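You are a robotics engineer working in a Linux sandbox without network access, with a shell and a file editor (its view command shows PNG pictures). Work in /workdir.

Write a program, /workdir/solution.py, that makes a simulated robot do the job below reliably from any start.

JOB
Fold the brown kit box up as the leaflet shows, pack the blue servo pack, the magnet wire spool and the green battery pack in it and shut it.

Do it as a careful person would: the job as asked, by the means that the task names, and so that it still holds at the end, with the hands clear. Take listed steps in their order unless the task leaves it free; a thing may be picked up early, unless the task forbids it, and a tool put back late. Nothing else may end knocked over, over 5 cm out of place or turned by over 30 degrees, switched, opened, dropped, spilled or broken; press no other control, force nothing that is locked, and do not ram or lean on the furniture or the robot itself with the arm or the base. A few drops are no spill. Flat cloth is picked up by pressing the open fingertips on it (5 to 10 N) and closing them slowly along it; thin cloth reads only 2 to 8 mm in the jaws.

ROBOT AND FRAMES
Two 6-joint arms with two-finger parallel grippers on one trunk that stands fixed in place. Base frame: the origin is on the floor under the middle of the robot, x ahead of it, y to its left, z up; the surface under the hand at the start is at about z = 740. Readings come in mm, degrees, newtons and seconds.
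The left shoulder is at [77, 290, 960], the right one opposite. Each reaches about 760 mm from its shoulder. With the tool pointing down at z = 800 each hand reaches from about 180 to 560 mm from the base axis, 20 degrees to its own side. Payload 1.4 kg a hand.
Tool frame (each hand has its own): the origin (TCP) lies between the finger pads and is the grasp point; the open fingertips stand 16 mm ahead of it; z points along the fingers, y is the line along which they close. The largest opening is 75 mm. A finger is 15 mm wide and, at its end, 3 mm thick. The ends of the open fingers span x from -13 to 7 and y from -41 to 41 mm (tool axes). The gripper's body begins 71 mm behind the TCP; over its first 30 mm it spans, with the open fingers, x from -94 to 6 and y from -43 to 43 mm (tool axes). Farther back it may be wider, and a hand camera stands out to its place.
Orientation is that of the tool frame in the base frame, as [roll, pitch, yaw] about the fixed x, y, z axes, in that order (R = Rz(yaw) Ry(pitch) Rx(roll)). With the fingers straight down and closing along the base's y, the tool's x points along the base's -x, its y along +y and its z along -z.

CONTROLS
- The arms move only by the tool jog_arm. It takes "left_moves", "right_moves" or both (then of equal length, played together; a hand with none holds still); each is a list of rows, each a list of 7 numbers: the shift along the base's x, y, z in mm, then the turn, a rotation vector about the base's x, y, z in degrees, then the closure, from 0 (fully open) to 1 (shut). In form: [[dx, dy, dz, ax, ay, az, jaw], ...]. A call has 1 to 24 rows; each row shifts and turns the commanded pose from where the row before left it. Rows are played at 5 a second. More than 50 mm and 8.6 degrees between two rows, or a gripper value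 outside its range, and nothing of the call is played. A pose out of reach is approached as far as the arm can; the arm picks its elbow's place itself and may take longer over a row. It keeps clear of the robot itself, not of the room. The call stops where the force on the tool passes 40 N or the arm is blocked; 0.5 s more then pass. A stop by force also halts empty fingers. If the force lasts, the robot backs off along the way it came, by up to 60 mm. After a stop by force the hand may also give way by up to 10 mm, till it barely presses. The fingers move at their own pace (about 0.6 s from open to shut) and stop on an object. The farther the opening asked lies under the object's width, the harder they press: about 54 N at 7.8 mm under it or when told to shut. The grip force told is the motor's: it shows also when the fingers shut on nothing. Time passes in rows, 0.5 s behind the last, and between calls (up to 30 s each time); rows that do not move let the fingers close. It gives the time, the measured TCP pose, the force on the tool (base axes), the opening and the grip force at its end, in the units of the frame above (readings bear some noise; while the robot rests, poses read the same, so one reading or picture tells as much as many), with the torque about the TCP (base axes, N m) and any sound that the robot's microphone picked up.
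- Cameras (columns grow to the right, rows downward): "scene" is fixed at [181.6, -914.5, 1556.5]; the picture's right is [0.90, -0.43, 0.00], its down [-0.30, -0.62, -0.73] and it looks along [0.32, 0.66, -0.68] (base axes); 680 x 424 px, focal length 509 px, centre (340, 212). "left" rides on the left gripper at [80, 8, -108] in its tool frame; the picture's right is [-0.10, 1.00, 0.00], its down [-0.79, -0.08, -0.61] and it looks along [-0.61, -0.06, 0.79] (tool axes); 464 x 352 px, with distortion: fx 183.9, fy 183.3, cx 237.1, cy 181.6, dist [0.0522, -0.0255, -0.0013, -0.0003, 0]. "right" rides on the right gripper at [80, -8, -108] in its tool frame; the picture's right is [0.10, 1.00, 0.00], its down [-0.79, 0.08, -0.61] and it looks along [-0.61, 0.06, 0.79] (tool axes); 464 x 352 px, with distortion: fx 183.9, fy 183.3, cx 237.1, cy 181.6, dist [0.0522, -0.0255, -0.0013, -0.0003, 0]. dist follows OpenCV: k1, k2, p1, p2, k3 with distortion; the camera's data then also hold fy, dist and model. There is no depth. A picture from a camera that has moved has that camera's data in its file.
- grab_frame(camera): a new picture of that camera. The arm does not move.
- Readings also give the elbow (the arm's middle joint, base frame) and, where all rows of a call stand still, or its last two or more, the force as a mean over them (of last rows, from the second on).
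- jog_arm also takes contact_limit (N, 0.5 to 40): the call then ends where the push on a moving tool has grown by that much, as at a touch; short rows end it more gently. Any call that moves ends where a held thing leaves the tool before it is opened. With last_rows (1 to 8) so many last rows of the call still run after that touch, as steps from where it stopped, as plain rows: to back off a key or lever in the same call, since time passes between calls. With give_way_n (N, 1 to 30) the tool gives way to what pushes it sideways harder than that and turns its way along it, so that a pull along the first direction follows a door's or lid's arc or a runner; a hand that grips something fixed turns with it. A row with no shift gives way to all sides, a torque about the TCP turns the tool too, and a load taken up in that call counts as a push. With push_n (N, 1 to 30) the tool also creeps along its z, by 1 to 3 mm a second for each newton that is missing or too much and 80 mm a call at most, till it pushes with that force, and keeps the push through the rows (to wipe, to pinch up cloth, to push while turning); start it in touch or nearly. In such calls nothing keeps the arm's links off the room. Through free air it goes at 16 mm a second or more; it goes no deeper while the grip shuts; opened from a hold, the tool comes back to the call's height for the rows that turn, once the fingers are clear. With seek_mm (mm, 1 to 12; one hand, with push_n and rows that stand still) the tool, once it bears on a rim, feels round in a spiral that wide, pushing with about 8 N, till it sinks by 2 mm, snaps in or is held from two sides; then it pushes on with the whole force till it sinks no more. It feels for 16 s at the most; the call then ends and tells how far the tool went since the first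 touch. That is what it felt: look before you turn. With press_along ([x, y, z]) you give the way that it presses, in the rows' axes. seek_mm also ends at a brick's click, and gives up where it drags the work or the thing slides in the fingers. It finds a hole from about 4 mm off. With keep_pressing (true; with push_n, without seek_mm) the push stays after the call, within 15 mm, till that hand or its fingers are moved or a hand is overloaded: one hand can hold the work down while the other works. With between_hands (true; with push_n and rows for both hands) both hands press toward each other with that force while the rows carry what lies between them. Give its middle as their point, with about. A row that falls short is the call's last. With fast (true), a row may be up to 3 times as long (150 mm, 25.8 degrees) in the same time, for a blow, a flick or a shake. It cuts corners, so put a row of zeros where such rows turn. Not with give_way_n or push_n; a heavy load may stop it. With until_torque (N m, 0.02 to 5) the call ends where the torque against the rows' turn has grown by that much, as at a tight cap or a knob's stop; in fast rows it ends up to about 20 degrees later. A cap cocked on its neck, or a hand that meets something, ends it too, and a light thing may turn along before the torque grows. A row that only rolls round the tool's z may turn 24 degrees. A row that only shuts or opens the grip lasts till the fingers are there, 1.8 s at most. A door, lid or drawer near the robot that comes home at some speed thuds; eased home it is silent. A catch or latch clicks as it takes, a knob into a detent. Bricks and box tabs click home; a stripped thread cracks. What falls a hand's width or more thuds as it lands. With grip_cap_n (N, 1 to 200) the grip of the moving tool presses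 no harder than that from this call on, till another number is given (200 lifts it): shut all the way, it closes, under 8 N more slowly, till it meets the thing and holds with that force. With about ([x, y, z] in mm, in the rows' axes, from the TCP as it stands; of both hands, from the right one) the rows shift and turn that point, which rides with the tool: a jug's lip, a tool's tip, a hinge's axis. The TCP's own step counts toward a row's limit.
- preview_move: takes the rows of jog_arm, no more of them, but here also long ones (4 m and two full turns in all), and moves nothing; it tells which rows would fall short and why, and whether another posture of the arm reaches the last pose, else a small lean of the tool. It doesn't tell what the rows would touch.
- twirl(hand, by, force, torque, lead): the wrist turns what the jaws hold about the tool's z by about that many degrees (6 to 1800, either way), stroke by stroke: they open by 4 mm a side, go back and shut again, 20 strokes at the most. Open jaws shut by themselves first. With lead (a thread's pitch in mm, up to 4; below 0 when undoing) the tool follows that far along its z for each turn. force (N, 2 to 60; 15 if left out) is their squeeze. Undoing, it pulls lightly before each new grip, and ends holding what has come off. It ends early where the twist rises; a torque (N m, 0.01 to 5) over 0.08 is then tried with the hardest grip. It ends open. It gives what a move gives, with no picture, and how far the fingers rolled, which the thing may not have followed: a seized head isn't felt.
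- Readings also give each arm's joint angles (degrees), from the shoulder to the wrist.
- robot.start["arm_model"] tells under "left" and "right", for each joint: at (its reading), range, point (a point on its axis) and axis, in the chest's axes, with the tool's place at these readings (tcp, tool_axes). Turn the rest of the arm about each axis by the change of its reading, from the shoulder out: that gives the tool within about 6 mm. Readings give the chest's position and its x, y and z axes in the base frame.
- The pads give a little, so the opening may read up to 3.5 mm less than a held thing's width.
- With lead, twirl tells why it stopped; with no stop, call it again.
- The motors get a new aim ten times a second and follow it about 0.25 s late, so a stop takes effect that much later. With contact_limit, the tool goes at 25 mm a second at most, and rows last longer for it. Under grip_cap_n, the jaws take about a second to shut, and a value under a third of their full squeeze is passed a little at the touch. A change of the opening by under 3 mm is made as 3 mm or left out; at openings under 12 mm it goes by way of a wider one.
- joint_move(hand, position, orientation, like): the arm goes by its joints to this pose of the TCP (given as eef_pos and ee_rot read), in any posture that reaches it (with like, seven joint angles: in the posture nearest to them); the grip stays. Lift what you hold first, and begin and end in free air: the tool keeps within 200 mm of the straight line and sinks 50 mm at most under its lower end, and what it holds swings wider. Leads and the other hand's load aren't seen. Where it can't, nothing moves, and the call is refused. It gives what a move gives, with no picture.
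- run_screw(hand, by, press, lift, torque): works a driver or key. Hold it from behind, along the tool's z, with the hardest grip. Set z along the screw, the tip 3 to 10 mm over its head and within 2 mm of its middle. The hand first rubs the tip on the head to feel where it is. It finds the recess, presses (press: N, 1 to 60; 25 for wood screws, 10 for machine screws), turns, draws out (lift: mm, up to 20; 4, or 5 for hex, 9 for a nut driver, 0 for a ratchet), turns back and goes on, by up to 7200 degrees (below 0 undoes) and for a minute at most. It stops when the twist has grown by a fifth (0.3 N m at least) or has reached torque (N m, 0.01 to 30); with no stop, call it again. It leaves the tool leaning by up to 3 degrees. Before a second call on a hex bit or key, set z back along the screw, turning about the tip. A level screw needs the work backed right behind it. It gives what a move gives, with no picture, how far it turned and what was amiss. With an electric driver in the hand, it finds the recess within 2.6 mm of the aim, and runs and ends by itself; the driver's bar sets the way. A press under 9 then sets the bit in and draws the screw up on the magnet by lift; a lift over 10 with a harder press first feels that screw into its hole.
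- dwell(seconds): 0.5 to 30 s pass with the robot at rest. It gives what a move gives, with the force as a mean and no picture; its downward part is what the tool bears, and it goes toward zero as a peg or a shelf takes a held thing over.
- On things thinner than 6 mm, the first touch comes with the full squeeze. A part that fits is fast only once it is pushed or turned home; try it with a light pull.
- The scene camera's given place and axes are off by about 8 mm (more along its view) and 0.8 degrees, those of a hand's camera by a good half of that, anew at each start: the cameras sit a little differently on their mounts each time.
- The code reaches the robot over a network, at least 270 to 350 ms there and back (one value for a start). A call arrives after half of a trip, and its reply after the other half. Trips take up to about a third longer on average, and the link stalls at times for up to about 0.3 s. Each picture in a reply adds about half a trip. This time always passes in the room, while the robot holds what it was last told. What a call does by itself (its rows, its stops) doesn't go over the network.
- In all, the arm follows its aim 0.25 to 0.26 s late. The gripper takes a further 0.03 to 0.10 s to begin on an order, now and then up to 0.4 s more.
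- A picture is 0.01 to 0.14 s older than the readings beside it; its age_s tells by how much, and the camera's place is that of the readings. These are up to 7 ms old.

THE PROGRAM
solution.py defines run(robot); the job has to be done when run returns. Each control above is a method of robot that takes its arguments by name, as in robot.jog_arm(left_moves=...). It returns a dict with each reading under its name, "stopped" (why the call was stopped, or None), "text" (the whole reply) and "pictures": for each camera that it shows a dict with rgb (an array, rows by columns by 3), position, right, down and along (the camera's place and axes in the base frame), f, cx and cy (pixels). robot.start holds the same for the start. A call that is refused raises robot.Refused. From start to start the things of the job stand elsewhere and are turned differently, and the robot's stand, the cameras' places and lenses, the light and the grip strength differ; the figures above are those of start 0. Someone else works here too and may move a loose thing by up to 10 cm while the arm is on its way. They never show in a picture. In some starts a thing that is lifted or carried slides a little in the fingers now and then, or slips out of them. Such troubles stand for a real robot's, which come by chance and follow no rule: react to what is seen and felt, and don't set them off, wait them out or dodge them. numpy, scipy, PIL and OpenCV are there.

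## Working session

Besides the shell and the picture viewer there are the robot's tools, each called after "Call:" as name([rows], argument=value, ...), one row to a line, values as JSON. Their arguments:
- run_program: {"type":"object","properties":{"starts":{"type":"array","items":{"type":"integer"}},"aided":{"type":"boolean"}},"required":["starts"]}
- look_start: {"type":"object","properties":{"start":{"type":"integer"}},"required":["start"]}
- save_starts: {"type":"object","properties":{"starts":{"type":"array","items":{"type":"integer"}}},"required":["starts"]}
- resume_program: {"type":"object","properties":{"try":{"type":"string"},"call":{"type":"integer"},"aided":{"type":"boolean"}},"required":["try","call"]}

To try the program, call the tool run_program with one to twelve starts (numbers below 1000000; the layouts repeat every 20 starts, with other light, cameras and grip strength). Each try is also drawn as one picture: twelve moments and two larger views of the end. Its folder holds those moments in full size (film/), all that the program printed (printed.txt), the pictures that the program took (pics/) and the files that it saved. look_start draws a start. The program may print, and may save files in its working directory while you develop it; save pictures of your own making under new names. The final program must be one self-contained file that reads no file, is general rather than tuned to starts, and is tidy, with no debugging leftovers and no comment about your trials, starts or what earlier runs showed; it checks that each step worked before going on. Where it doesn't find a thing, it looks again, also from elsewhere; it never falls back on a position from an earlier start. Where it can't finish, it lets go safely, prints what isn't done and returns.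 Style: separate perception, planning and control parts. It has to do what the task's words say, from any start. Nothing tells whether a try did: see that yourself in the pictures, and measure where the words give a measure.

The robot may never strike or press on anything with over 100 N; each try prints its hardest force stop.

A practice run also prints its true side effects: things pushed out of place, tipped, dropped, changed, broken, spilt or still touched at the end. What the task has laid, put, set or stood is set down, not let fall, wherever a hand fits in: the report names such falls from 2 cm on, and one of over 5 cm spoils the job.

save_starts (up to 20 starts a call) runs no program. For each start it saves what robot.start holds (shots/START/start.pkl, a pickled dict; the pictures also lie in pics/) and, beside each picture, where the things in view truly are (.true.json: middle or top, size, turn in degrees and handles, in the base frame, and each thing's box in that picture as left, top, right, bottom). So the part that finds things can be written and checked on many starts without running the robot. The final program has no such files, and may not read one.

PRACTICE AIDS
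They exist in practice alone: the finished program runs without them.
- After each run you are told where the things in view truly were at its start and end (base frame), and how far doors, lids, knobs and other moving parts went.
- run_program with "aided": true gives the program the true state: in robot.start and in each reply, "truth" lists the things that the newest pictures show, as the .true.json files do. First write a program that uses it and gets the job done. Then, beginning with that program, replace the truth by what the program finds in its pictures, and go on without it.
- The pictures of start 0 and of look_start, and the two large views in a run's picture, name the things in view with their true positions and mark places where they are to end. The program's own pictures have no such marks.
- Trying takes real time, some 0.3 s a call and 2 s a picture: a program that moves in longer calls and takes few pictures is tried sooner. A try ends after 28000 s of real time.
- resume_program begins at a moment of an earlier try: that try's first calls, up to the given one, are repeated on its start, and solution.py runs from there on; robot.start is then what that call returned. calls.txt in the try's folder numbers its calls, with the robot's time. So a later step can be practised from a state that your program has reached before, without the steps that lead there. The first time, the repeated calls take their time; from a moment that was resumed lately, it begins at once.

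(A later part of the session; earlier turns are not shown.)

View /workdir/runs/084_start33/film.png

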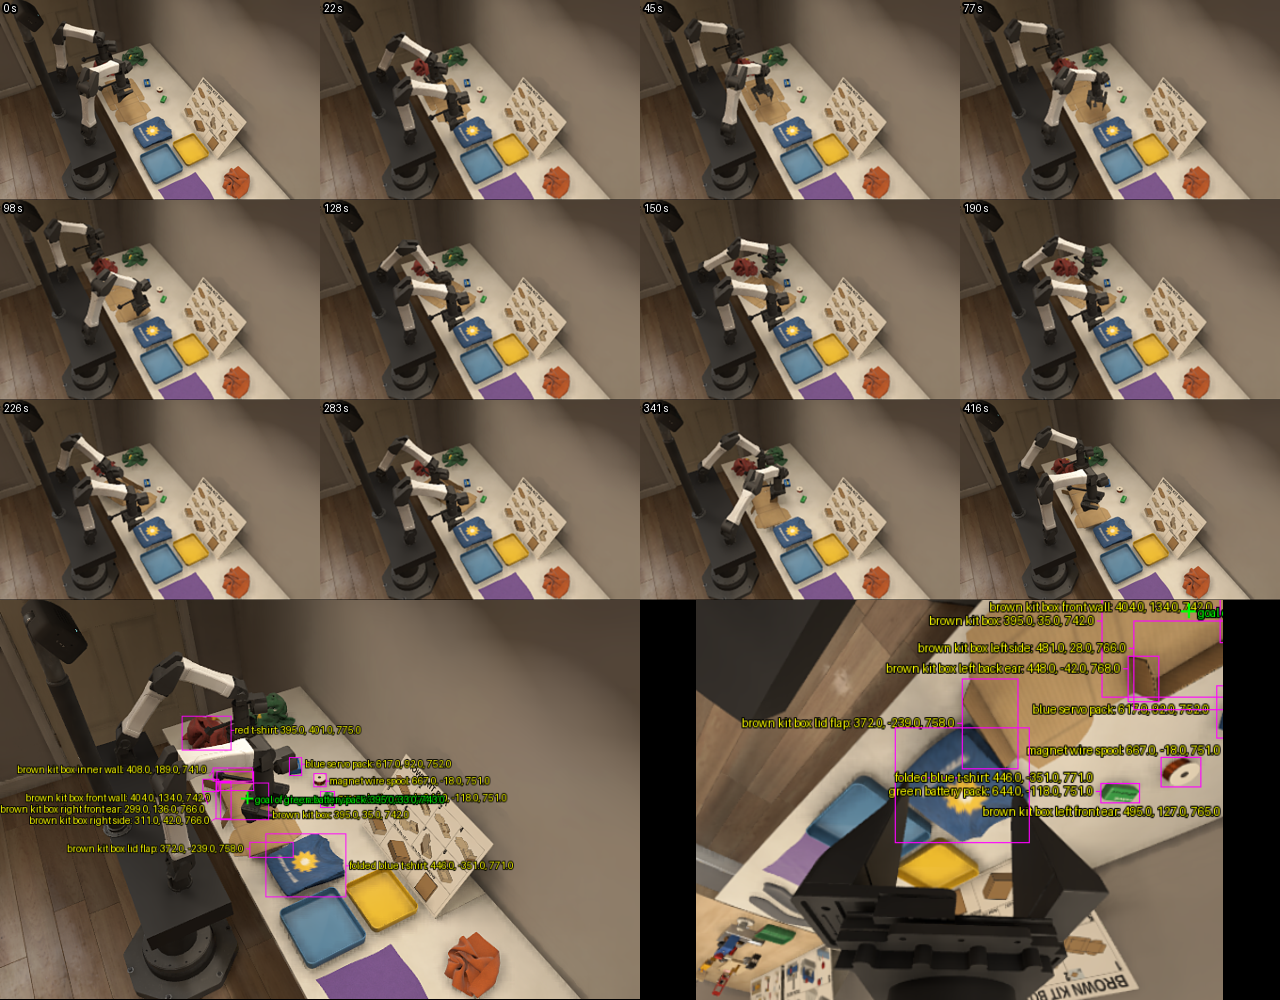

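```bash
cd /workdir; cat src/d2_fit.py src/d5_watch.py
```

```text
# =====================================================================================================
# Perception: the box in a picture
# =====================================================================================================

KNOWN = 4.0    # a fold that is known to within this many degrees helps to place the box
STEEPEST = 102.0    # no fold comes to rest beyond this
ALL_PANELS = list(range(len(PANELS)))


class Edges:
    """The rim points of a shape that a camera sees.  Those with no card behind them make the outline."""

    def __init__(self, picture, eye, shape, panels):
        keep = np.isin(RIMS.panel, panels) & ((RIMS.crease == 0) | (np.abs(shape.angles[RIMS.crease]) > 25))
        panel, flat, crease, slot, end = RIMS.panel[keep], RIMS.place[keep], RIMS.crease[keep] > 0, RIMS.slot[keep], RIMS.slot_end[keep]
        axes, middle = shape.axes[panel], shape.place(panel, flat)
        outward, along = apply(axes, RIMS.normal[keep]), apply(axes, RIMS.along[keep])
        across = np.cross(along, middle - eye.place)
        across *= (np.sign((across * outward).sum(-1)) / norm(across))[:, None]
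        slant = (across * axes[..., 2]).sum(-1)
        face = np.sign(slant)[:, None] * CARD / 2 * Z
        behind = shape.first_hit(eye.place, shape.place(panel, flat + face) + 4 * across, panel)
        outline = (behind > 1000) & ~slot & ~end
        hidden = shape.first_hit(eye.place, middle, panel) < np.where(crease, -5, -1)
        flat = flat + face * outline[:, None]
        points = shape.place(panel, flat)
        pixels = picture.project(eye, points)
        run, aside = (picture.project(eye, points + way) - pixels for way in (along, across))
        normal = run[:, ::-1] * vec(1, -1) / np.maximum(norm(run), 1e-6)[:, None]
        scale = (aside * normal).sum(-1)
        band = 1.2 + CARD / 2 * np.abs(scale) * np.where(slot, 1, np.abs(slant) * ~crease)
        weight = np.minimum(norm(run), 1) * np.select([end, outline | slot, crease], [2.5, 1, 0.3], 0.7)
        keep = ~hidden & (outline | crease | slot | end | (behind > 6))
        self.panel, self.flat, self.points, self.across, self.pixels, self.normal, self.band, self.weight, self.outline, self.slot, self.end = (
            values[keep] for values in (panel, flat, points, across, pixels, normal * np.sign(scale)[:, None], band, weight, outline, slot, end))

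    def profiles(self, picture, offsets):
        """How well the picture shows each edge at these offsets (-1 to 1), and whether that place can be seen."""
        def at(image, beside):
            return sample(image, self.pixels[:, None] + self.normal[:, None] * (offsets + beside)[..., None])

        band, outline, slot, end = (values[:, None] for values in (self.band, self.outline, self.slot, self.end))
        border = np.maximum(at(picture.card, -1.5) - at(picture.card, 1.5),
                            (at(picture.table, 1.5) - at(picture.table, -1.5)) * at(picture.card, -2 * band))
        before, on, after = (at(picture.light, way * band) for way in (-1, 0, 1))
        on_card = np.minimum(at(picture.card, -band - 1), at(picture.card, band + 1))
        line = np.tanh((np.abs(before - on) + np.abs(after - on)) / 0.3) * on_card
        gap = np.maximum(1 - at(picture.card, 0), np.tanh(np.abs(on - (before + after) / 2) / 0.2)) * on_card
        fit = np.select([end, outline, slot], [border, border - 0.5 * at(picture.table, -3), gap],
                        line - 0.5 * (at(picture.table, -band - 2) + at(picture.table, band + 2)))
        return fit, at(picture.clear, 0)

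    def evidence(self, picture):
        fit, seen = self.profiles(picture, vec(-1, 0, 1))
        return ((fit.max(1) - 0.3) * seen[:, 1]) @ self.weight


def pose_play(eye, slide, spin, shift, tilt, pivot=None):
    """The twists of a camera that a slid box and a camera that is off its given pose can make, one per column."""
    lever = -(eye.place if pivot is None else pivot)
    return np.column_stack([np.r_[slide * X, ZERO], np.r_[slide * Y, ZERO], np.r_[ZERO, spin * Z]]
                           + [np.r_[shift * axis, ZERO] for axis in (X, Y, Z)]
                           + [np.r_[np.cross(np.radians(tilt) * axis, lever), tilt * axis] for axis in (X, Y, Z)])


@dataclass
class Sighting:
    """The camera's pose in the box frame and the folds, how far they are in doubt, and how much of the outline
    was found where it belongs."""
    eye: Eye
    play: np.ndarray
    angles: np.ndarray
    doubts: np.ndarray
    support: float = 0.0
    match: float = 0.0
    evidence: float = 0.0

    @property
    def good(self):
        return self.match > 0.6 and self.support > 12

    def doubt_at(self, point):
        """How far a point that is fixed to the camera may be off on the table."""
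        return norm((self.play[:3].T + np.cross(np.radians(self.play[3:].T), point))[:, :2].ravel())


class BoxFit:
    """Fits an expected sighting to a picture.  The unknowns count in units of their doubt: first the columns
    of the camera's play, then the folds."""

    def __init__(self, picture, expected):
        self.picture, self.expected = picture, expected
        self.free = np.flatnonzero(expected.doubts > 0.2)
        self.twists = expected.play.shape[1]
        self.loose = [k for k in self.free if expected.doubts[k] > KNOWN]
        self.steady = sorted(set(ALL_PANELS) - {k for number in self.loose for k in carried_by(number)})
        self.start = np.zeros(self.twists + len(self.free))

    def eye(self, values):
        return self.expected.eye.moved(values[..., :self.twists] @ self.expected.play.T)

    def shape(self, values):
        angles = self.expected.angles.copy()
        angles[self.free] += self.expected.doubts[self.free] * values[self.twists:]
        return Shape(angles)

    def edges(self, values, panels=ALL_PANELS):
        return Edges(self.picture, self.eye(values), self.shape(values), panels)

    def slopes(self, values, edges):
        """How far each edge moves in the picture for a unit of each unknown."""
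        moved = [self.picture.project(self.eye(step), self.shape(step).place(edges.panel, edges.flat))
                 for step in values + 0.02 * np.eye(len(values))]
        return ((moved - edges.pixels) * edges.normal).sum(-1).T / 0.02

    def align(self, values, panels, count):
        """The likeliest camera pose for the outline, found by sampling ever more narrowly."""
        picture, edges = self.picture, self.edges(values, panels)
        points, across, weight = (column[edges.outline][::2] for column in (edges.points, edges.across, edges.weight))
        side = (picture.card - 0.5 * picture.table - 0.5 * (1 - picture.card)) * picture.clear
        random = np.random.default_rng(0)
        draws = np.vstack([values[:self.twists], 1.3 * random.normal(size=(count, self.twists))])
        for spread, margin in ((0.5, 14), (0.3, 10), (0.18, 7), (0.1, 5), (0.06, 4), (0.035, 3), (0, 2.5)):
            eyes = self.eye(draws)
            inside, outside = (sample(side, picture.project(eyes, points + way * margin * across)) for way in (-1, 1))
            merit = (np.minimum(inside, 0.3) - np.maximum(outside, -0.3) + np.maximum(inside, 0) * np.maximum(-outside, 0)) @ weight
            best = draws[np.argsort(0.3 * (draws ** 2).sum(-1) - merit)[:count // 40]]
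            draws = best[random.integers(len(best), size=count // 2) // 2] + spread * random.normal(size=(count // 2, self.twists))
            draws = np.vstack([best, draws])
        return np.r_[best[0], values[self.twists:]]

    def find_folds(self, values):
        """Search each loose fold through its range, from the floor outward."""
        values = values.copy()
        for number in self.loose:
            later = {k for other in self.loose if other > number for k in carried_by(other)}
            panels = [k for k in carried_by(number) if k not in later]
            index = self.twists + list(self.free).index(number)
            angle, doubt = self.expected.angles[number], self.expected.doubts[number]
            steps = np.arange(-2.6, np.clip((STEEPEST - angle) / doubt, 0, 2.6), 2 / doubt)
            merits = [self.edges(np.where(np.arange(len(values)) == index, step, values), panels).evidence(self.picture) for step in steps]
            values[index] = steps[np.argmax(merits - 0.5 * steps ** 2)]
        return values

    def polish(self, values, panels, reaches):
        """Draw the edges onto the nearest ones in the picture."""
        for reach in reaches:
            edges = self.edges(values, panels)
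            offsets = np.arange(-reach, reach + 0.1, 0.5)
            fit, seen = edges.profiles(self.picture, offsets)
            peak = (np.maximum(fit, 0) * seen * np.exp(-0.5 * (offsets / reach) ** 2)) ** 6
            peak *= np.abs(offsets - offsets[peak.argmax(1), None]) <= 2
            offset = peak @ offsets / (peak.sum(1) + 1e-12)
            found = (fit * seen).max(1) > 0.35
            slopes, change = self.slopes(values, edges), 0 * values
            for _ in range(4):
                weight = 0.3 * edges.weight * found / (1 + ((slopes @ change - offset) / (reach / 2.5)) ** 2)
                change = np.linalg.solve(slopes.T @ (weight[:, None] * slopes) + np.eye(len(values)), slopes.T @ (weight * offset) - values)
            values = values + change
        return values

    def sighting(self, values, foreseen=False):
        """What is known at these values; if foreseen, what would be known with all edges found."""
        edges = self.edges(values)
        fit, seen = edges.profiles(self.picture, vec(-1.5, -0.75, 0, 0.75, 1.5))
        due = edges.weight * (seen.min(1) > 0.9)
        found = due * (foreseen | (fit.max(1) > 0.35))
        slopes = self.slopes(values, edges)
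        spread = np.linalg.inv(slopes.T @ (0.1 * found[:, None] * slopes) + np.eye(len(values)))
        doubts = self.expected.doubts.copy()
        doubts[self.free] *= np.sqrt(np.diag(spread)[self.twists:])
        play = self.expected.play @ np.linalg.cholesky(spread[:self.twists, :self.twists])
        support = found @ edges.outline
        return Sighting(self.eye(values), play, self.shape(values).angles, doubts, support, support / max(due @ edges.outline, 1),
                        edges.evidence(self.picture))

    def solve(self, count=600):
        """Try several ways to begin, and keep the fit that explains the picture best."""
        starts = [self.polish(self.align(self.start, self.steady, count), self.steady, (5, 3))]
        if self.loose:
            guess = self.find_folds(self.start)
            starts += [self.align(self.start, ALL_PANELS, count), self.align(guess, ALL_PANELS, count), self.polish(guess, ALL_PANELS, (7, 5))]
        fits = [self.polish(self.find_folds(values), ALL_PANELS, (5, 4, 3, 2.5)) for values in starts]
        return self.sighting(max(fits, key=lambda values: self.edges(values).evidence(self.picture) - 0.5 * values @ values))


# =====================================================================================================
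# Perception: what is known of the work place
# =====================================================================================================

class Watch:
    """Keeps the box's frame and folds, the clutter and the parts' places (of packed ones: in the box frame) up to
    date from pictures."""

    def __init__(self, robot):
        self.robot = robot
        self.cameras = {hand: HandCamera(hand, robot.start) for hand in HANDS}
        self.chains = {hand: camera.chain for hand, camera in self.cameras.items()}
        self.palettes, self.latest, self.places, self.packed = {}, {}, {}, {}
        self.frame, self.drift, self.clutter = BASE, 0.0, []
        self.angles, self.doubts = np.zeros((2, len(PANELS)))
        self.other_cases, self.askew, self.sighted = [], set(), None

    def grab(self, camera):
        return Picture(self.robot.grab_frame(camera=camera)["pictures"][camera])

    def angle(self, panel):
        return self.angles[PANEL_NAMES.index(panel)]

    def sure_of(self, panels):
        return (self.doubts[panel_numbers(*panels)] < KNOWN).all()

    def expect(self, case, *other_cases):
        """The box is handled.  Each case tells how its folds may come out, as {panel: (angle, doubt)}; with no
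        doubt, a fold is locked.  The next picture that can tell them apart decides."""
        self.angles, self.doubts = self.folds(case)
        self.other_cases, self.drift = other_cases, max(self.drift, 8)

    def folds(self, case):
        angles, doubts = self.angles.copy(), self.doubts.copy()
        for number, fold in zip(panel_numbers(*case), case.values()):
            angles[number], doubts[number] = fold
        return angles, doubts

    def disturb(self, panel, doubt):
        number = PANEL_NAMES.index(panel)
        if self.doubts[number] or not self.angles[number]:
            self.doubts[number] = max(doubt, self.doubts[number])

    def loose_panels(self):
        return [name for name in PANEL_NAMES if not self.sure_of([name])]

    def place_of(self, part):
        return self.frame.carrying(self.packed[part]) if part in self.packed else self.places.get(part)

    def note_part(self, part, place):
        self.places.pop(part, None)
        self.packed.pop(part, None)
        self.askew.discard(part)
        inside = place and self.frame.relative(place)
        if place and (np.abs(inside.origin[:2]) < (80, 70)).all():
            self.packed[part] = Frame(vec(*inside.origin[:2], CARD), inside.yaw)
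        elif place:
            self.places[part] = place

    def seated(self, part):
        """Whether a part lies flat in the box, and in the way of neither the lid nor the parts that are still to come."""
        place = self.packed.get(part)
        return (place and part not in self.askew and part.fits_at(place)
                and all(part.room_to(place, other) > 8 for other in PARTS if other not in self.packed))

    def slabs(self, box=True, without=None):
        parts = [Slab(patch(self.place_of(part).to_base(part.outline()[0]), 4), part.size[2] + CARD)
                 for part in PARTS if part is not without and (part in self.places or part in self.packed and box)]
        return self.clutter + parts + (box_slabs(self.frame, self.angles) if box else [])

    def guess_frame(self, pictures):
        """A first frame for the flat blank, from a picture of the scene camera."""
        picture = pictures[-1].tint(Palette.learn(pictures))
        eye = picture.eye.from_base(Frame(vec(380, 30, TABLE_Z), 0.0))
        seen = BoxFit(picture, Sighting(eye, pose_play(eye, 60, 17, 6, 0.6), self.angles, self.doubts)).solve(6000)
        spin = picture.eye.axes @ seen.eye.axes.T
        ray = spin @ -seen.eye.place
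        return Frame(picture.eye.place + ray * (TABLE_Z - picture.eye.place[2]) / ray[2], heading(spin @ X)), seen.good

    def survey(self, scene, pictures):
        """Measure the arms and map the table from each hand's pictures; tells whether that came out well."""
        frame, found = self.guess_frame(scene)
        views = {self.cameras[hand]: [] for hand in pictures}
        for camera, seen in views.items():
            self.palettes[camera.hand] = Palette.learn(pictures[camera.hand])
            for picture in pictures[camera.hand]:
                self.latest[camera.hand] = picture.tint(self.palettes[camera.hand])
                eye = picture.eye.from_base(frame)
                play = pose_play(eye, *((15, 1.5) if found else (60, 15)), 10, 4, eye.place + 60 * Z)
                seen.append((picture, BoxFit(picture, Sighting(eye, play, self.angles, self.doubts)).solve(2500 if found else 8000)))
            if sum(sighting.good for _, sighting in seen) < 3:
                return False
        self.frame, misfit = calibrate(frame, views)
        eyes = [(picture, sighting.eye.to_base(self.frame)) for seen in views.values() for picture, sighting in seen if sighting.good]
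        for part in PARTS:
            place, fit = max((find_part(picture, eye, part) for picture, eye in eyes), key=lambda find: find[1])
            if fit > PART_FOUND:
                self.places[part] = place
        self.clutter = [find_clutter(eyes, self.frame, self.places.values())]
        return misfit < 1.5

    def box_fit(self, picture, eye, drift, case):
        eye = eye.from_base(self.frame)
        return BoxFit(picture, Sighting(eye, pose_play(eye, drift, drift / 3, 3.5, 0.8), *self.folds(case)))

    def foresee(self, hand, position, axes):
        """What a picture from this pose of the hand would leave in doubt."""
        fit = self.box_fit(self.latest[hand], self.cameras[hand].mount.on(position, axes), max(self.drift, 8), {})
        return fit.sighting(fit.start, foreseen=True)

    def sight(self, picture, eye, case):
        """The box in a picture: near its last place or, if it shows much better so, farther off."""
        seen = self.box_fit(picture, eye, self.drift + 2, case).solve(600 + int(40 * self.drift))
        if seen.match < 0.8:
            moved = self.box_fit(picture, eye, 55, case).solve(5000)
            turned = norm(turn_of(moved.eye.axes @ eye.from_base(self.frame).axes.T))
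            if moved.match > 0.75 and moved.support > 1.3 * seen.support + 8 and turned < 50:
                return moved
        return seen

    def see_box(self, hand):
        """Look for the box with a hand's camera.  Gives the box's frame as that arm has to take it for work
        under its fingers, or None if the picture doesn't tell."""
        camera = self.cameras[hand]
        picture = self.latest[hand] = self.grab(hand).tint(self.palettes[hand])
        self.sighted = camera.eye(picture).from_base(self.frame)
        seen, *rivals = sorted((self.sight(picture, camera.eye(picture), case) for case in ({}, *self.other_cases)),
                               key=lambda sighting: -sighting.evidence)
        if any(seen.evidence - rival.evidence < 4 and np.abs(seen.angles - rival.angles).max() > 25 for rival in rivals):
            return None
        (position, axes), (own_position, own_axes) = camera.tool(picture), seen.eye.carrier(camera.mount)
        spin = axes @ own_axes.T
        spot = (position + axes @ FINGERTIP) * vec(1, 1, 0) + TABLE_Z * Z
        own_spot = own_position + spin.T @ (spot - position)
        if not seen.good or seen.doubt_at(own_spot) > 4:
            return None
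        yaw = heading(spin @ X)
        self.frame = Frame((position - spin @ own_position) * vec(1, 1, 0) + TABLE_Z * Z, yaw)
        self.angles, self.other_cases, self.sighted = np.minimum(seen.angles, STEEPEST), [], seen.eye
        self.doubts = np.where(seen.doubts > 0, np.maximum(seen.doubts, 2), 0)
        self.drift = min(self.drift, seen.doubt_at(ZERO))
        return Frame(spot - turn(Z, yaw) @ own_spot, yaw)

    def see_parts(self, hand, parts):
        """Look for parts with a hand's camera; gives those that it shows well."""
        picture = self.latest[hand] = self.grab(hand).tint(self.palettes[hand])
        eye = self.cameras[hand].eye(picture)
        finds = {part: find_part(picture, eye, part) for part in parts}
        found = {part: place for part, (place, fit) in finds.items() if fit > PART_FOUND and norm(place.origin - eye.place) < 480}
        for part, place in found.items():
            self.note_part(part, place)
        return found

    def find_packed(self, hand, part):
        """A packed part's frame in the box's, and its fit, in the picture that see_box took last."""
        picture, eye = self.latest[hand], self.sighted
        place, fit = find_part(picture, eye.to_base(BASE), part, BASE.carrying(self.packed[part]), clear_of_box(picture, eye, self.angles))
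        return BASE.relative(place), fit

    def see_load(self, hand, part, source, grip):
        """The middle of a carried part's foot, in the tool frame.  The part shows just as it would at its source with the
        tool at the pose of the grip."""
        picture = self.grab(hand).tint(self.palettes[hand])
        place, fit = find_part(picture, self.cameras[hand].mount.on(*grip), part, source)
        return ((place if fit > 0.4 else source).origin - grip[0]) @ grip[1] * vec(1, 0, 1)
```

```bash
cd /workdir; cat src/c_box.py src/d1_sight.py; cat dev/rp.py; cat dev/ov.py
```

```text
# =====================================================================================================
# The box: panels on creases.  A fold angle is 0 on the flat blank and 90 on the finished box.
# =====================================================================================================

CARD = 2.7
SLOT_Y, SLOT_ENDS = 68.0, (28.0, 64.0)


@dataclass(frozen=True)
class Panel:
    """hinge is a point of the crease to the parent, out leads from it into the panel; all on the flat blank."""
    parent: str
    hinge: tuple
    out: tuple
    outline: tuple


def strip(parent, start, end, half_width, half_end=None):
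    """A panel across the blank."""
    half_end = half_end or half_width
    return Panel(parent, (0, start), (0, np.sign(end - start)), ((half_width, start), (half_end, end), (-half_end, end), (-half_width, start)))


def side_panels(name, side):
    def panel(parent, hinge, out, *outline):
        return Panel(parent, (side * hinge[0], hinge[1]), (side * out[0], out[1]), tuple((side * x, y) for x, y in outline))

    wall = name + " side"
    return {wall: panel("floor", (84, 0), (1, 0), (84, -71.2), (133.4, -71.2), (133.4, 71.2), (84, 71.2)),
            name + " front ear": panel(wall, (0, 71.2), (0, 1), (87, 71.2), (131, 71.2), (131, 112), (120, 129.8), (87, 129.8)),
            name + " back ear": panel(wall, (0, -71.2), (0, -1), (87, -71.2), (131, -71.2), (131, -108), (120, -126.4), (87, -126.4)),
            name + " wing": panel("lid", (79.5, 0), (1, 0), (79.5, -128), (93, -135), (107, -151), (121, -176), (121, -240), (79.5, -256))}


PANELS = {"floor": strip(None, -74.5, 74.5, 84), "front wall": strip("floor", 74.5, 123.7, 84),
          "wall top": strip("front wall", 123.7, 130.3, 81), "inner wall": strip("wall top", 130.3, 176, 80.5, 79.5),
          "back wall": strip("floor", -74.5, -123.7, 84), "lid": strip("back wall", -123.7, -262.7, 79.5),
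          "flap": strip("lid", -262.7, -302.7, 75, 63), **side_panels("far", 1), **side_panels("near", -1)}
PANEL_NAMES = list(PANELS)
PARENTS = [PANEL_NAMES.index(panel.parent or "floor") for panel in PANELS.values()]
HINGES = vec(*[(*panel.hinge, 0) for panel in PANELS.values()])
HINGE_AXES = np.cross([(*panel.out, 0) for panel in PANELS.values()], Z)


def panel_numbers(*names):
    return [PANEL_NAMES.index(name) for name in names]


def carried_by(number):
    """A panel and all that hang on it."""
    return [number] + [k for child, parent in enumerate(PARENTS) if parent == number != child for k in carried_by(child)]


def panel_sides(panel):
    """Start, end and outward normal of each side of a panel."""
    corners = vec(*[(*corner, 0) for corner in panel.outline])
    for a, b in zip(corners, np.roll(corners, -1, 0)):
        normal = np.cross(b - a, Z) / norm(b - a)
        yield a, b, normal * np.sign(normal @ (a - corners.mean(0)))


PANEL_BOUNDS = vec(*[([(*normal[:2], -normal @ a) for a, _, normal in panel_sides(panel)] * 2)[:6] for panel in PANELS.values()])


class Rims:
    """Points along the sides of all panels, and on the slots in the floor and their ends.  crease is the panel
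    whose fold a point lies on, or 0."""

    def __init__(self, step=7.0):
        sides = [(number, a + (b - a) * share, normal) for number, panel in enumerate(PANELS.values())
                 for a, b, normal in panel_sides(panel) if norm(b - a) > 10
                 for share in np.linspace(0, 1, 2 * round(norm(b - a) / step) + 1)[1::2]]
        slots = [(0, vec(side * x, SLOT_Y, 1), Y) for side in (-1, 1) for x in np.linspace(*SLOT_ENDS, 7)[1:-1]]
        ends = [(0, vec(side * x, SLOT_Y, 1), side * way * X) for side in (-1, 1) for x, way in zip(SLOT_ENDS, (1, -1))]
        self.panel, self.place, self.normal = map(np.array, zip(*sides, *slots, *ends))
        self.along = np.cross(Z, self.normal)
        self.slot, self.slot_end = (np.repeat([0, 1, 2], [len(sides), len(slots), len(ends)]) == k for k in (1, 2))
        beyond = np.c_[(self.place + self.normal)[:, :2], np.ones(len(self.place))]
        inside = (np.einsum("pkj,nj->npk", PANEL_BOUNDS, beyond) < 0).all(-1)
        self.crease = np.where(inside.any(1), np.maximum(inside.argmax(1), self.panel), 0)


RIMS = Rims()


class Shape:
    """The box with its panels at given fold angles, in the box frame."""

    def __init__(self, angles):
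        self.angles = angles
        self.axes, self.origins = turn(HINGE_AXES, angles), np.tile(CARD / 2 * Z, (len(PANELS), 1))
        for k, parent in list(enumerate(PARENTS))[1:]:
            self.axes[k] = self.axes[parent] @ self.axes[k]
            self.origins[k] = self.origins[parent] + (self.axes[parent] - self.axes[k]) @ HINGES[k]

    def place(self, panels, flat):
        return self.origins[panels] + apply(self.axes[panels], flat)

    def rim_points(self):
        return self.place(RIMS.panel, RIMS.place)

    def first_hit(self, eye, points, skip):
        """How far behind each point its line of sight first meets a panel other than skip."""
        local_eye = apply(np.swapaxes(self.axes, 1, 2), eye - self.origins)
        rays = (points - eye) @ self.axes
        share = -local_eye[:, 2:] / (rays[..., 2] + 1e-9)
        hits = local_eye[:, None, :2] + share[..., None] * rays[..., :2]
        inside = (hits @ np.swapaxes(PANEL_BOUNDS[..., :2], 1, 2) + PANEL_BOUNDS[:, None, :, 2] < 0).all(-1) & (share > 0)
        inside[skip, np.arange(len(points))] = False
        return (np.where(inside, share, 99).min(0) - 1) * norm(points - eye)


@dataclass(frozen=True, eq=False)
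class Part:
    """A thing to be packed: its length, width and height, the way that its hue leads off the table's (with the
    span from none to all of it), and its place and heading in the box."""
    name: str
    size: tuple
    hue: tuple
    berth: Frame
    round: bool = False
    bevel: float = 0.0

    def outline(self):
        """Points round its foot, and their outward normals."""
        if self.round:
            normals = apply(turn(Z, np.arange(0, 360, 15.0)), X)
            return normals * self.size[0] / 2, normals
        sides = [(way * (normal + share * along), way * normal) for normal, along in ((X, Y), (Y, X)) for way in (-1, 1)
                 for share in np.linspace(-0.85, 0.85, 6)]
        places, normals = map(np.array, zip(*sides))
        return places * self.size / 2, normals

    def fits_at(self, place):
        """Whether it lies in the box at this place, clear of where the wings and the flap come down."""
        return (np.abs(place.to_base(self.outline()[0])[:, :2] + (0, 5)) < (79, 70)).all()

    def room_to(self, place, other):
        """About how far it lies, at this place in the box, from another part's berth."""
        foot, out = self.outline()
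        points = place.from_base(other.berth.to_base(other.outline()[0]))
        return ((points[:, None] - foot) * out).sum(-1).max(1).min()

    def like(self, place, other):
        """The same place of the part, by the heading that is nearest to another's."""
        return Frame(place.origin, other.yaw + wrap(place.yaw - other.yaw, 180) * (not self.round))

    def span(self, facing):
        """Its width between jaws that are turned to it by this angle."""
        return self.size[0] if facing % 180 else self.size[1]


PARTS = [Part("blue servo pack", (66, 44, 24), ((-1, -0.3), 0.15, 0.55), Frame(vec(-31, -30, CARD), 0)),
         Part("magnet wire spool", (48, 48, 23), ((1, 0), 0.6, 1.0), Frame(vec(41, 2, CARD), 0), True),
         Part("green battery pack", (60, 32, 22), ((-0.2, 1), 0.1, 0.4), Frame(vec(-32, 26, CARD), 0), bevel=1.5)]


# =====================================================================================================
# Perception: pictures and their colours
# =====================================================================================================

def chroma(rgb):
    """Warmth and greenness of colours, whatever their brightness."""
    r, g, b = np.moveaxis(np.log(rgb + 6.0), -1, 0)
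    return np.stack([r - b, g - (r + b) / 2], -1)


def sample(image, pixels):
    """An image's values at a stack of pixel places; 0 outside of it."""
    flat = np.clip(pixels, -9, 9999).reshape(-1, 2).astype(np.float32)
    padded = np.vstack([flat, np.zeros((-len(flat) % 512, 2), np.float32)]).reshape(-1, 512, 2)
    values = cv2.remap(image, padded, None, cv2.INTER_LINEAR) if len(flat) else np.zeros((0, 0) + image.shape[2:])
    return values.reshape(-1, *image.shape[2:])[:len(flat)].reshape(pixels.shape[:-1] + image.shape[2:])


@dataclass
class Eye:
    """A camera's place and its axes (right, down, along)."""
    place: np.ndarray
    axes: np.ndarray

    def to_base(self, frame):
        return Eye(frame.to_base(self.place), frame.axes @ self.axes)

    def from_base(self, frame):
        return Eye(frame.from_base(self.place), frame.axes.T @ self.axes)

    def on(self, position, axes):
        """This eye of the tool frame, with the tool at a pose."""
        return Eye(position + axes @ self.place, axes @ self.axes)

    def carrier(self, mount):
        """The pose of the tool on which this eye has that mount."""
        axes = self.axes @ mount.axes.T
        return self.place - axes @ mount.place, axes

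    def moved(self, twist, pivot=ZERO):
        """Shifted and turned about a pivot by a stack of six-vectors."""
        spin = turn(twist[..., 3:])
        return Eye(pivot + twist[..., :3] + apply(spin, self.place - pivot), spin @ self.axes)

    def twist_to(self, other):
        spin = other.axes @ self.axes.T
        return np.r_[other.place - spin @ self.place, turn_of(spin)]


class Picture:
    """A picture with its lens.  After tint, card and table tell how far a pixel looks like either, and clear
    that no gripper is in the way."""

    def __init__(self, data):
        self.rgb = cv2.GaussianBlur(np.asarray(data["rgb"], np.float32), (0, 0), 0.7)
        self.light = np.log(self.rgb.mean(-1) + 6)
        self.chroma = chroma(self.rgb)
        self.focal, self.centre = vec(data["f"], data.get("fy", data["f"])), vec(data["cx"], data["cy"])
        self.distortion = vec(*data.get("dist", [0] * 5))
        axes = Rotation.from_matrix(vec(data["right"], data["down"], data["along"]).T).as_matrix()
        self.eye = Eye(vec(*data["position"]), axes)
        self.hue = self.card = self.table = self.clear = None

    def project(self, eye, points):
        """Pixel places of points; what lies behind the camera comes out far outside of the picture."""
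        local = (points - eye.place[..., None, :]) @ eye.axes
        x, y = np.moveaxis(local[..., :2] / np.maximum(local[..., 2:], 1), -1, 0)
        square = np.minimum(x * x + y * y, 3)
        k1, k2, p1, p2, k3 = self.distortion
        scale = 1 + square * (k1 + square * (k2 + square * k3)) + 2 * p1 * y + 2 * p2 * x
        return np.stack([x * scale + p2 * square, y * scale + p1 * square], -1) * self.focal + self.centre

    def tint(self, palette):
        way = palette.card - palette.table
        self.hue = off = self.chroma - palette.table
        warmth = off @ way / (way @ way)
        astray = np.abs(off @ vec(-way[1], way[0])) / (way @ way)
        dark = self.light < palette.light - 0.55
        self.card = (ramp(warmth, 0.15, 0.85) * ramp(astray - 0.1 * warmth, 0.3, 0.18) * ramp(warmth, 2.6, 2.1)).astype(np.float32)
        self.table = (ramp(np.abs(warmth), 0.85, 0.15) * ramp(astray, 0.3, 0.18) * ~dark).astype(np.float32)
        hand = cv2.morphologyEx((dark & (np.abs(warmth - 0.15) < 0.75) & (astray < 0.3)).astype(np.uint8), cv2.MORPH_OPEN, np.ones((9, 9)))
        self.clear = 1 - cv2.dilate(hand, np.ones((7, 7))).astype(np.float32)
        return self


@dataclass
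class Palette:
    """How one camera shows the table and the card, and how bright the card is."""
    table: np.ndarray
    card: np.ndarray
    light: float

    @classmethod
    def learn(cls, pictures):
        """From the work place: the table is the brightest thing there, and the card the commonest warm one."""
        spots = np.stack(np.meshgrid(np.arange(240, 620, 6.0), np.arange(-260, 260, 6.0), [TABLE_Z]), -1).reshape(-1, 3)
        colours = np.vstack([sample(picture.rgb, picture.project(picture.eye, spots)) for picture in pictures])
        colours = colours[colours.min(-1) > 0]
        light, hue = np.log(colours.mean(-1) + 6), chroma(colours)
        table = np.median(hue[colours[:, 2] >= np.percentile(colours[:, 2], 75)], 0)
        off = hue - table
        warm = (off[:, 0] > 0.3) & (off[:, 0] < 1.2) & (np.abs(off[:, 1]) < 0.2) & (light > np.percentile(light, 90) - 1)
        if warm.sum() < 50:
            raise Failed("no card is in view")
        return cls(table, np.median(hue[warm], 0), np.median(light[warm]))
"""rp.py RUN START a b [panels]: per call, the calibrated fingertip in the true box frame;  rp.py RUN START pics i j k: contact sheet"""
import sys; sys.path.insert(0,'/workdir/dev')
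from data import *
d=glob.glob('/workdir/runs/%03d_start%s'%(int(sys.argv[1]),sys.argv[2]))[0]; log=pickle.load(open(d+'/log.pkl','rb'))
SHORT=dict(zip(PANEL_NAMES,'floor fw wt iw bw lid flap fs ffe fbe fwg ns nfe nbe nwg'.split()))
base=0
if os.path.exists(d+'/base.txt'): base=int(open(d+'/base.txt').read())
if sys.argv[3]=='pics':
    ims=[]
    for i in map(int,sys.argv[4:]):
        k,kw,r=log[i-base]; cam,data=list(r['pictures'].items())[0]; im=np.asarray(data['rgb'],np.uint8)[...,::-1]
        im=im[::-1,::-1].copy() if cam!='scene' else cv2.resize(im[60:320,70:413],(464,352)); cv2.putText(im,'%d %s'%(i,cam),(4,18),0,.55,(0,255,255),2); ims.append(im)
    grid(ims,min(3,len(ims))); sys.exit()
sn=sorted(glob.glob(d+'/snap_*.pkl')); off={h:pickle.load(open(sn[0],'rb'))['cams'][h][0] for h in HANDS} if sn else pickle.load(open(d+'/off.pkl','rb'))
a,b=map(int,sys.argv[3:5]); W=sys.argv[5].split(',') if sys.argv[5:] else []; T={}
for i,(k,kw,r) in enumerate(log):
    seen={tname(t['name']):t for t in r.get('truth',[])}; T.update(seen)
    if not a<=i+base<=b: continue
    f=T['floor']; f=Frame(vec(*f['centre'][:2],740),wrap(f['yaw']+180)); s='%d %s'%(i+base,k[:4]+' '+kw.get('camera',''))
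    for h in HANDS:
        if kw.get(h+'_moves'):
            q=Chain(h).joints(*read_pose(r,h)); p,ax=Chain(h,off[h]).tcp(q); A=f.axes.T@ax
            w=r[h+'_gripper_width']; s+='%s n%d %s%s z%s w%.0f/%.0f G%.0f F%s'%(h[0],len(kw[h+'_moves']),f.from_base(p+ax@(FINGERTIP-w/2*Y)).round(0),f.from_base(p+ax@(FINGERTIP+w/2*Y)).round(0),np.degrees(np.arcsin(A[:2,2])).round(0),w,75*(1-kw[h+'_moves'][-1][6]),r[h+'_finger_force'],(f.axes.T@vec(*r[h+'_contact_force'])).round(0))
    if k=='jog_arm': print(re.sub(r'\[ ','[',re.sub(' +',' ',s.replace('jog_','').replace('. ',' ').replace('.]',']'))),'(%.0f,%.0f,%.0f)'%(*f.origin[:2],f.yaw),*['%s=%.0f'%(SHORT[n],t['now']) for n,t in seen.items() if SHORT.get(n) in W and 'now' in t],r.get('heard') or '',(r.get('stopped') or '')[11:60])
"""ov.py RUN START snap i j k: fit with the true folds, overlay"""
import sys; sys.path.insert(0,'/workdir/dev')
from data import *
def load(run,start,snap):
    d=glob.glob('/workdir/runs/%03d_start%s'%(run,start))[0]; log=pickle.load(open(d+'/log.pkl','rb'))
    base=int(open(d+'/base.txt').read()) if os.path.exists(d+'/base.txt') else 0
    st=pickle.load(open(d+'/snap_%s.pkl'%snap,'rb')); w=Watch.__new__(Watch); w.cameras={}
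    for h in HANDS:
        c=w.cameras[h]=HandCamera.__new__(HandCamera); c.hand=h; c.chain=Chain(h,st['cams'][h][0]); c.mount=Eye(*st['cams'][h][1:3]); c.stated=Eye(*st['cams'][h][3:])
    w.palettes={h:Palette(**p) for h,p in st['pal'].items()}; w.latest={}; w.frame=Frame(**st['frame']); w.drift,w.angles,w.doubts=st['drift'],st['angles'],st['doubts']; w.other_cases=[]; w.places={}; w.packed={}
    T=dict(pickle.load(open(open(d+'/snapfrom.txt').read(),'rb'))['T']) if base else {}; out={}
    for i,(k,kw,r) in enumerate(log):
        T.update({tname(t['name']):t for t in r.get('truth',[])})
        if k=='grab_frame' and kw['camera']!='scene':
            b=T['floor']; out[i+base]=(kw['camera'],r['pictures'][kw['camera']],Frame(vec(*b['centre'][:2],740),wrap(b['yaw']+180)),vec(*[T.get(n,{}).get('now',0) if n!='floor' else 0 for n in PANEL_NAMES]))
    return w,out
if __name__=='__main__':
    w,out=load(int(sys.argv[1]),sys.argv[2],sys.argv[3]); ims=[]
    for i in map(int,sys.argv[4:]):
        h,data,f,a=out[i]; p=Picture(data).tint(w.palettes[h]); w.frame=f; w.angles=a; w.doubts=np.where(np.abs(a)>3,2.,0); w.drift=12
        s=w.sight(p,w.cameras[h].eye(p),{}); ims.append(overlay(p,s.eye,s.angles,'%d m%.2f/%.0f'%(i,s.match,s.support),sc=1.1)); print(i,'%.2f'%s.match,(s.angles-a).round(0))
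    grid(ims,3)
```

```bash
cd /workdir; sed -n 1,260p src/e2_steps.py
```

```text
# =====================================================================================================
# Planning: the poses of the steps, in the box frame
# =====================================================================================================

@dataclass(frozen=True)
class Crease(Step):
    """A crease that is folded from the flat.  spot is its middle, out points along the flap.  Card springs back,
    so once it rests above steep it is bent to overfold, and has to come to rest at enough."""
    panel: str
    spot: np.ndarray
    out: np.ndarray
    length: float
    half_span: float
    overfold: float
    enough: float
    steep: float = 34.0
    light_grip: float = 11.0
    firm_grip: float = 16.0

    @property
    def ranges(self):
        return (-self.half_span, 0, self.half_span, 1), (-28, 0, 28, 7)

    @property
    def along(self):
        return np.cross(Z, self.out)

    def radial(self, angle):
        return self.out * cos(angle) + Z * sin(angle)

    def normal(self, angle):
        return Z * cos(angle) - self.out * sin(angle)

    def pose(self, facing, slide, roll, inside, lean, gap, force=None):
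        """The jaws across the crease, the inner fingertip on the card, the hand leant the way that the flap folds."""
        axes = turn(self.out, roll) @ tool_axes(heading(self.along) + facing)
        place = self.spot - inside * self.out + scaled(self.along, slide) + CARD * Z
        return Pose(place, turn(-self.along, lean) @ axes, finger_point(axes, -self.out, gap), gap, force)

    def poses(self, *values):
        """A flap that points at the robot takes some more room, as the arm's aim has to keep off its body."""
        inside = FULL_GAP - 8 - self.length
        planted = self.pose(*values, inside - 15 * (self.out[0] < 0), 0, FULL_GAP, -24 * Z - 6 * self.out)
        return [self.pose(*values, inside, 0, FULL_GAP).raised(HOVER), planted,
                self.pose(*values, 10, 40, 50, -22 * Z - 6 * self.out), self.pose(*values, inside + 10, 47, 25, -14 * Z)]


PAD_REACH = 40.0    # how far up a finger the edge of a flap may lie


def planting(c, start):
    """How far inside a crease the fingertip is planted, for the jaws to span a flap that stands at this angle."""
    rise = c.length * sin(start)
    span = np.sqrt((FULL_GAP - 8) ** 2 - rise ** 2 + min(rise, PAD_REACH) ** 2)
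    return min(span - max(c.length * cos(start), 0) - CARD * sin(start), c.length)


def lifting_path(c, inside, start, steep):
    """Angles, leans and openings that lift a flap between a planted fingertip and the other finger's pad, with its
    edge sticking to the pad, until the hand can lean no farther or the flap stands steep to the jaws."""
    angle = np.arange(start, 170.0)
    x, z = inside + c.length * cos(angle), c.length * sin(angle)
    held = min(z[0], PAD_REACH)
    gap = np.sqrt(np.maximum(x * x + z * z - held ** 2, 1))
    lean = np.degrees(np.arctan2(z, x) - np.arctan2(held, gap))
    count = max(np.argmax((lean > 45) | (angle - lean > steep) | (angle > c.overfold)), 1)
    return angle[:count], lean[:count], gap[:count]


def bending_path(c, inside, start, first_lean):
    """The same for pushing a steep flap over by closing the jaws."""
    angle = np.linspace(start, c.overfold, 40)
    lean = np.interp(angle, (start, (start + c.overfold) / 2), (first_lean, 42))
    between = angle - lean
    on_pad = inside * cos(lean) + c.length * cos(between) + CARD * sin(between)
    on_tip = (inside * sin(angle) + CARD) / np.maximum(sin(between), 0.3)
    return angle, lean, np.minimum.accumulate(np.where(between < 90, on_pad, on_tip))


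def in_rows(path, pace):
    """A path's values at even steps of so many degrees or mm."""
    _, leans, gaps = path
    way = np.cumsum(np.maximum(np.diff(leans, prepend=leans[0]), -np.diff(gaps, prepend=gaps[0]))) / pace
    return [[np.interp(step, way, values) for values in path] for step in np.linspace(0, way[-1], int(way[-1]) + 2)[1:]]


class Pinch:
    """One stroke on a flap that stands at the angle start.  A fingertip is planted inside the crease, and the other
    finger lifts the flap's edge as the jaws close and the hand leans; a flap that is steep enough is then pushed
    right over.  Its paths list angle, lean and opening."""

    def __init__(self, c, start, inside=None):
        self.crease, self.low, bend = c, start < 22, start > c.steep
        self.inside = inside or (12 if start < 8 else planting(c, start))
        lifting = lifting_path(c, self.inside, start, 55 if bend else 70)
        self.first, self.lifting = [path[0] for path in lifting], in_rows(lifting, 7)
        self.bending = in_rows(bending_path(c, self.inside, *self.lifting[-1][:2]), 4) if bend else []
        self.rest = max(sprung_back((self.lifting + self.bending)[-1][0]), start)


def sprung_back(angle):
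    """Where a crease comes to rest after it was bent to an angle."""
    return 0.6 * (angle - 13)


EAR_OVERFOLD, EAR_ENOUGH = 166.0, 83.0


@dataclass(frozen=True)
class Ear(Step):
    """An ear of a standing side wall; side and end tell at which corner of the box."""
    panel: str
    side: int
    end: int
    kinds, ranges = (90, -90), ((0, 0, 45, 10),)

    @property
    def wall(self):
        return PANELS[self.panel].parent

    @property
    def hands(self):
        return ("left",) if self.end > 0 else ("right",)

    def pose(self, facing, head_start, angle, wall=86.0, gap=0.0):
        """The ear between the fingers.  The hand may begin turned ahead of the ear, to spare its wrist."""
        sense = self.side * self.end
        tilt = turn(self.side * Y, 90 - wall)
        away = self.end * facing > 0
        place = vec(0, self.end * 71.2, 29) + apply(turn(Z, sense * angle), self.end * (42 if away else 50) * Y)
        axes = tool_axes(facing + sense * np.maximum(min(angle, 158), head_start))
        return Pose(vec(self.side * 84, 0, 0) + apply(tilt, place), tilt @ axes, FINGERTIP, gap)

    def astride(self, facing, head_start, start, wall=86.0):
        """The open fingers on both sides of an ear that stands at the angle start."""
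        pose = self.pose(facing, head_start, start, 88, 32 + 0.45 * np.max(head_start - start, initial=0))
        pose.place = self.pose(facing, head_start, start, wall).place + self.side * 2 * X
        return pose

    def poses(self, *values):
        return [self.astride(*values, 0).raised(HOVER)] + [self.pose(*values, angle) for angle in (0, 45, 75, 105, 135, EAR_OVERFOLD)]


HOOKED = 48.0    # with so much curl, the inner wall can be pressed down from above


def radial(angle):
    """Along a panel at the front that stands at this angle."""
    return vec(0, cos(angle), sin(angle))


@dataclass(frozen=True)
class Front(Step):
    """A stroke on the front wall, which rests at the angle wall, and on the inner wall; curl is the sum of the two
    folds between them.  A lean above 0 takes the hand's top out of the box."""
    wall: float
    curl: float
    ranges = (-10, 0, 10, 4), (-20, 0, 20, 10)

    @staticmethod
    def corner(wall):
        return vec(0, 74.5, CARD / 2) + 49.2 * radial(wall)

    @classmethod
    def edge(cls, wall, curl):
        return cls.corner(wall) + 6.6 * radial(wall + 0.3 * curl) + 45.7 * radial(wall + curl)

    @staticmethod
    def hand(values, tip, side, lean, gap, force=None):
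        """With the tip of its finger on this side along y at a place; for side 0, with the middle between the tips."""
        facing, slide, roll = values
        axes = turn(Y, roll) @ tool_axes(facing)
        return Pose(tip + scaled(X, slide), turn(-X, lean) @ axes, finger_point(axes, side * Y, gap), gap, force)

    def ready(self, values):
        """Just short of the card."""
        raise NotImplementedError

    def path(self, values):
        raise NotImplementedError

    def hover(self, values):
        return self.ready(values).raised(max(self.edge(self.wall, self.curl)[2] + 30, HOVER))

    def poses(self, *values):
        path = self.path(values)
        return [self.hover(values), self.ready(values), *path[::-(len(path) // 3 + 1)]]


class Peeling(Front):
    """The outer finger's pad lifts the inner wall's edge off the table by friction."""

    def pose(self, values, wall, clear=0.0):
        tip = (self.edge(wall, wall / 2) - CARD / 2 * Z) * vec(1, 1, 0.85) + clear * Y
        return self.hand(values, tip, 1, 8, 30, -np.interp(wall, (20, 30, 46), (10, 5, 2)) * Y * (clear == 0))

    def ready(self, values):
        return self.pose(values, 0, 10)

    def path(self, values):
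        return [self.pose(values, wall) for wall in range(4, 50, 4)]


class Raising(Front):
    """The shut fingers push the wall square: a straight one near its edge, a hooked one at its corner."""

    def pose(self, values, wall, clear=0.0):
        if self.curl > HOOKED:
            end, angle, push = self.corner(wall), wall, np.interp(wall, (20, 86), (3, 7.5))
        else:
            end, angle, push = self.edge(wall, self.curl + 8), wall + self.curl + 8, 2.8
        slope = max(angle, 68)
        tip = end - min(12, end[2] - 3) * radial(slope) + 4.3 * radial(slope - 90) + clear * Y
        force = push * radial(angle + 90) - 2.5 * ramp(angle, 65, 20) * radial(angle)
        return self.hand(values, tip, 0, 42, 0, force * (clear == 0))

    def ready(self, values):
        return self.pose(values, self.wall - 6 * (self.curl < HOOKED), 20)

    def path(self, values):
        return [self.pose(values, wall) for wall in np.linspace(self.wall + 9, 90, 8)]


class Hooking(Front):
    """The inner wall is gripped, and turned far inward while the front wall is laid on the table."""

    def pose(self, values, wall, angle, gap=0.0, force=None):
        tip = self.edge(wall, angle - wall) - 21 * radial(angle) - 6 * cos(values[0]) * X
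        return self.hand(values, tip, 0, np.clip(90 - angle, -46, 44), gap, force)

    def astride(self, values):
        return self.pose(values, self.wall, self.wall + self.curl, 42)

    def ready(self, values):
        return self.astride(values).backed(40)

    def path(self, values):
        steps = (self.wall, min(self.wall, 12), 2), (self.wall + self.curl, 85, 136), (0, 6, 10)
        rows = zip(*[np.interp(np.linspace(0, 1, 22), (0, 0.4, 1), column) for column in steps])
        return [self.pose(values, wall, angle, 0, -press * Z) for wall, angle, press in rows]


class Tucking(Front):
    """The inner fingertip presses the hooked inner wall over the ears and down against them, while the outer finger
    backs the front wall.  The fingers work near one end, so that the hand's heel can then press the other end home."""
    ranges = (-4, 0, 4, 4), (-15, 0, 15, 10)
    # the angles of inner and front wall, the tip's way from the edge, lean, opening, force inward and downward
    course = vec((135, 60, 13, 42, 52, 1, 1), (158, 66, 13, 42, 49, 1.5, 2.8), (175, 73, 13, 40, 44, 2, 3.6),
                 (191, 80, 13, 28, 40, 2.5, 4.2), (211, 85, 12, 14, 37, 1.6, 6.5), (234, 88, 10, 3, 30, 1, 5),
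                 (252, 90, 9, 0, 22, 1, 4), (270, 90, 9, 0, 9, 1, 4))

    def hand(self, values, tip, *others):
        return super().hand(values, tip - 52 * cos(values[0]) * X, *others)

    def pose(self, values, angle, clear=0.0):
        wall, inset, lean, gap, inward, downward = (np.interp(angle, self.course[:, 0], column) for column in self.course.T[1:])
        wall = max(min(wall, angle - self.curl), self.wall)
        tip = self.edge(wall, angle - wall) - inset * radial(angle) - (CARD / 2 + clear) * radial(angle + 90)
```

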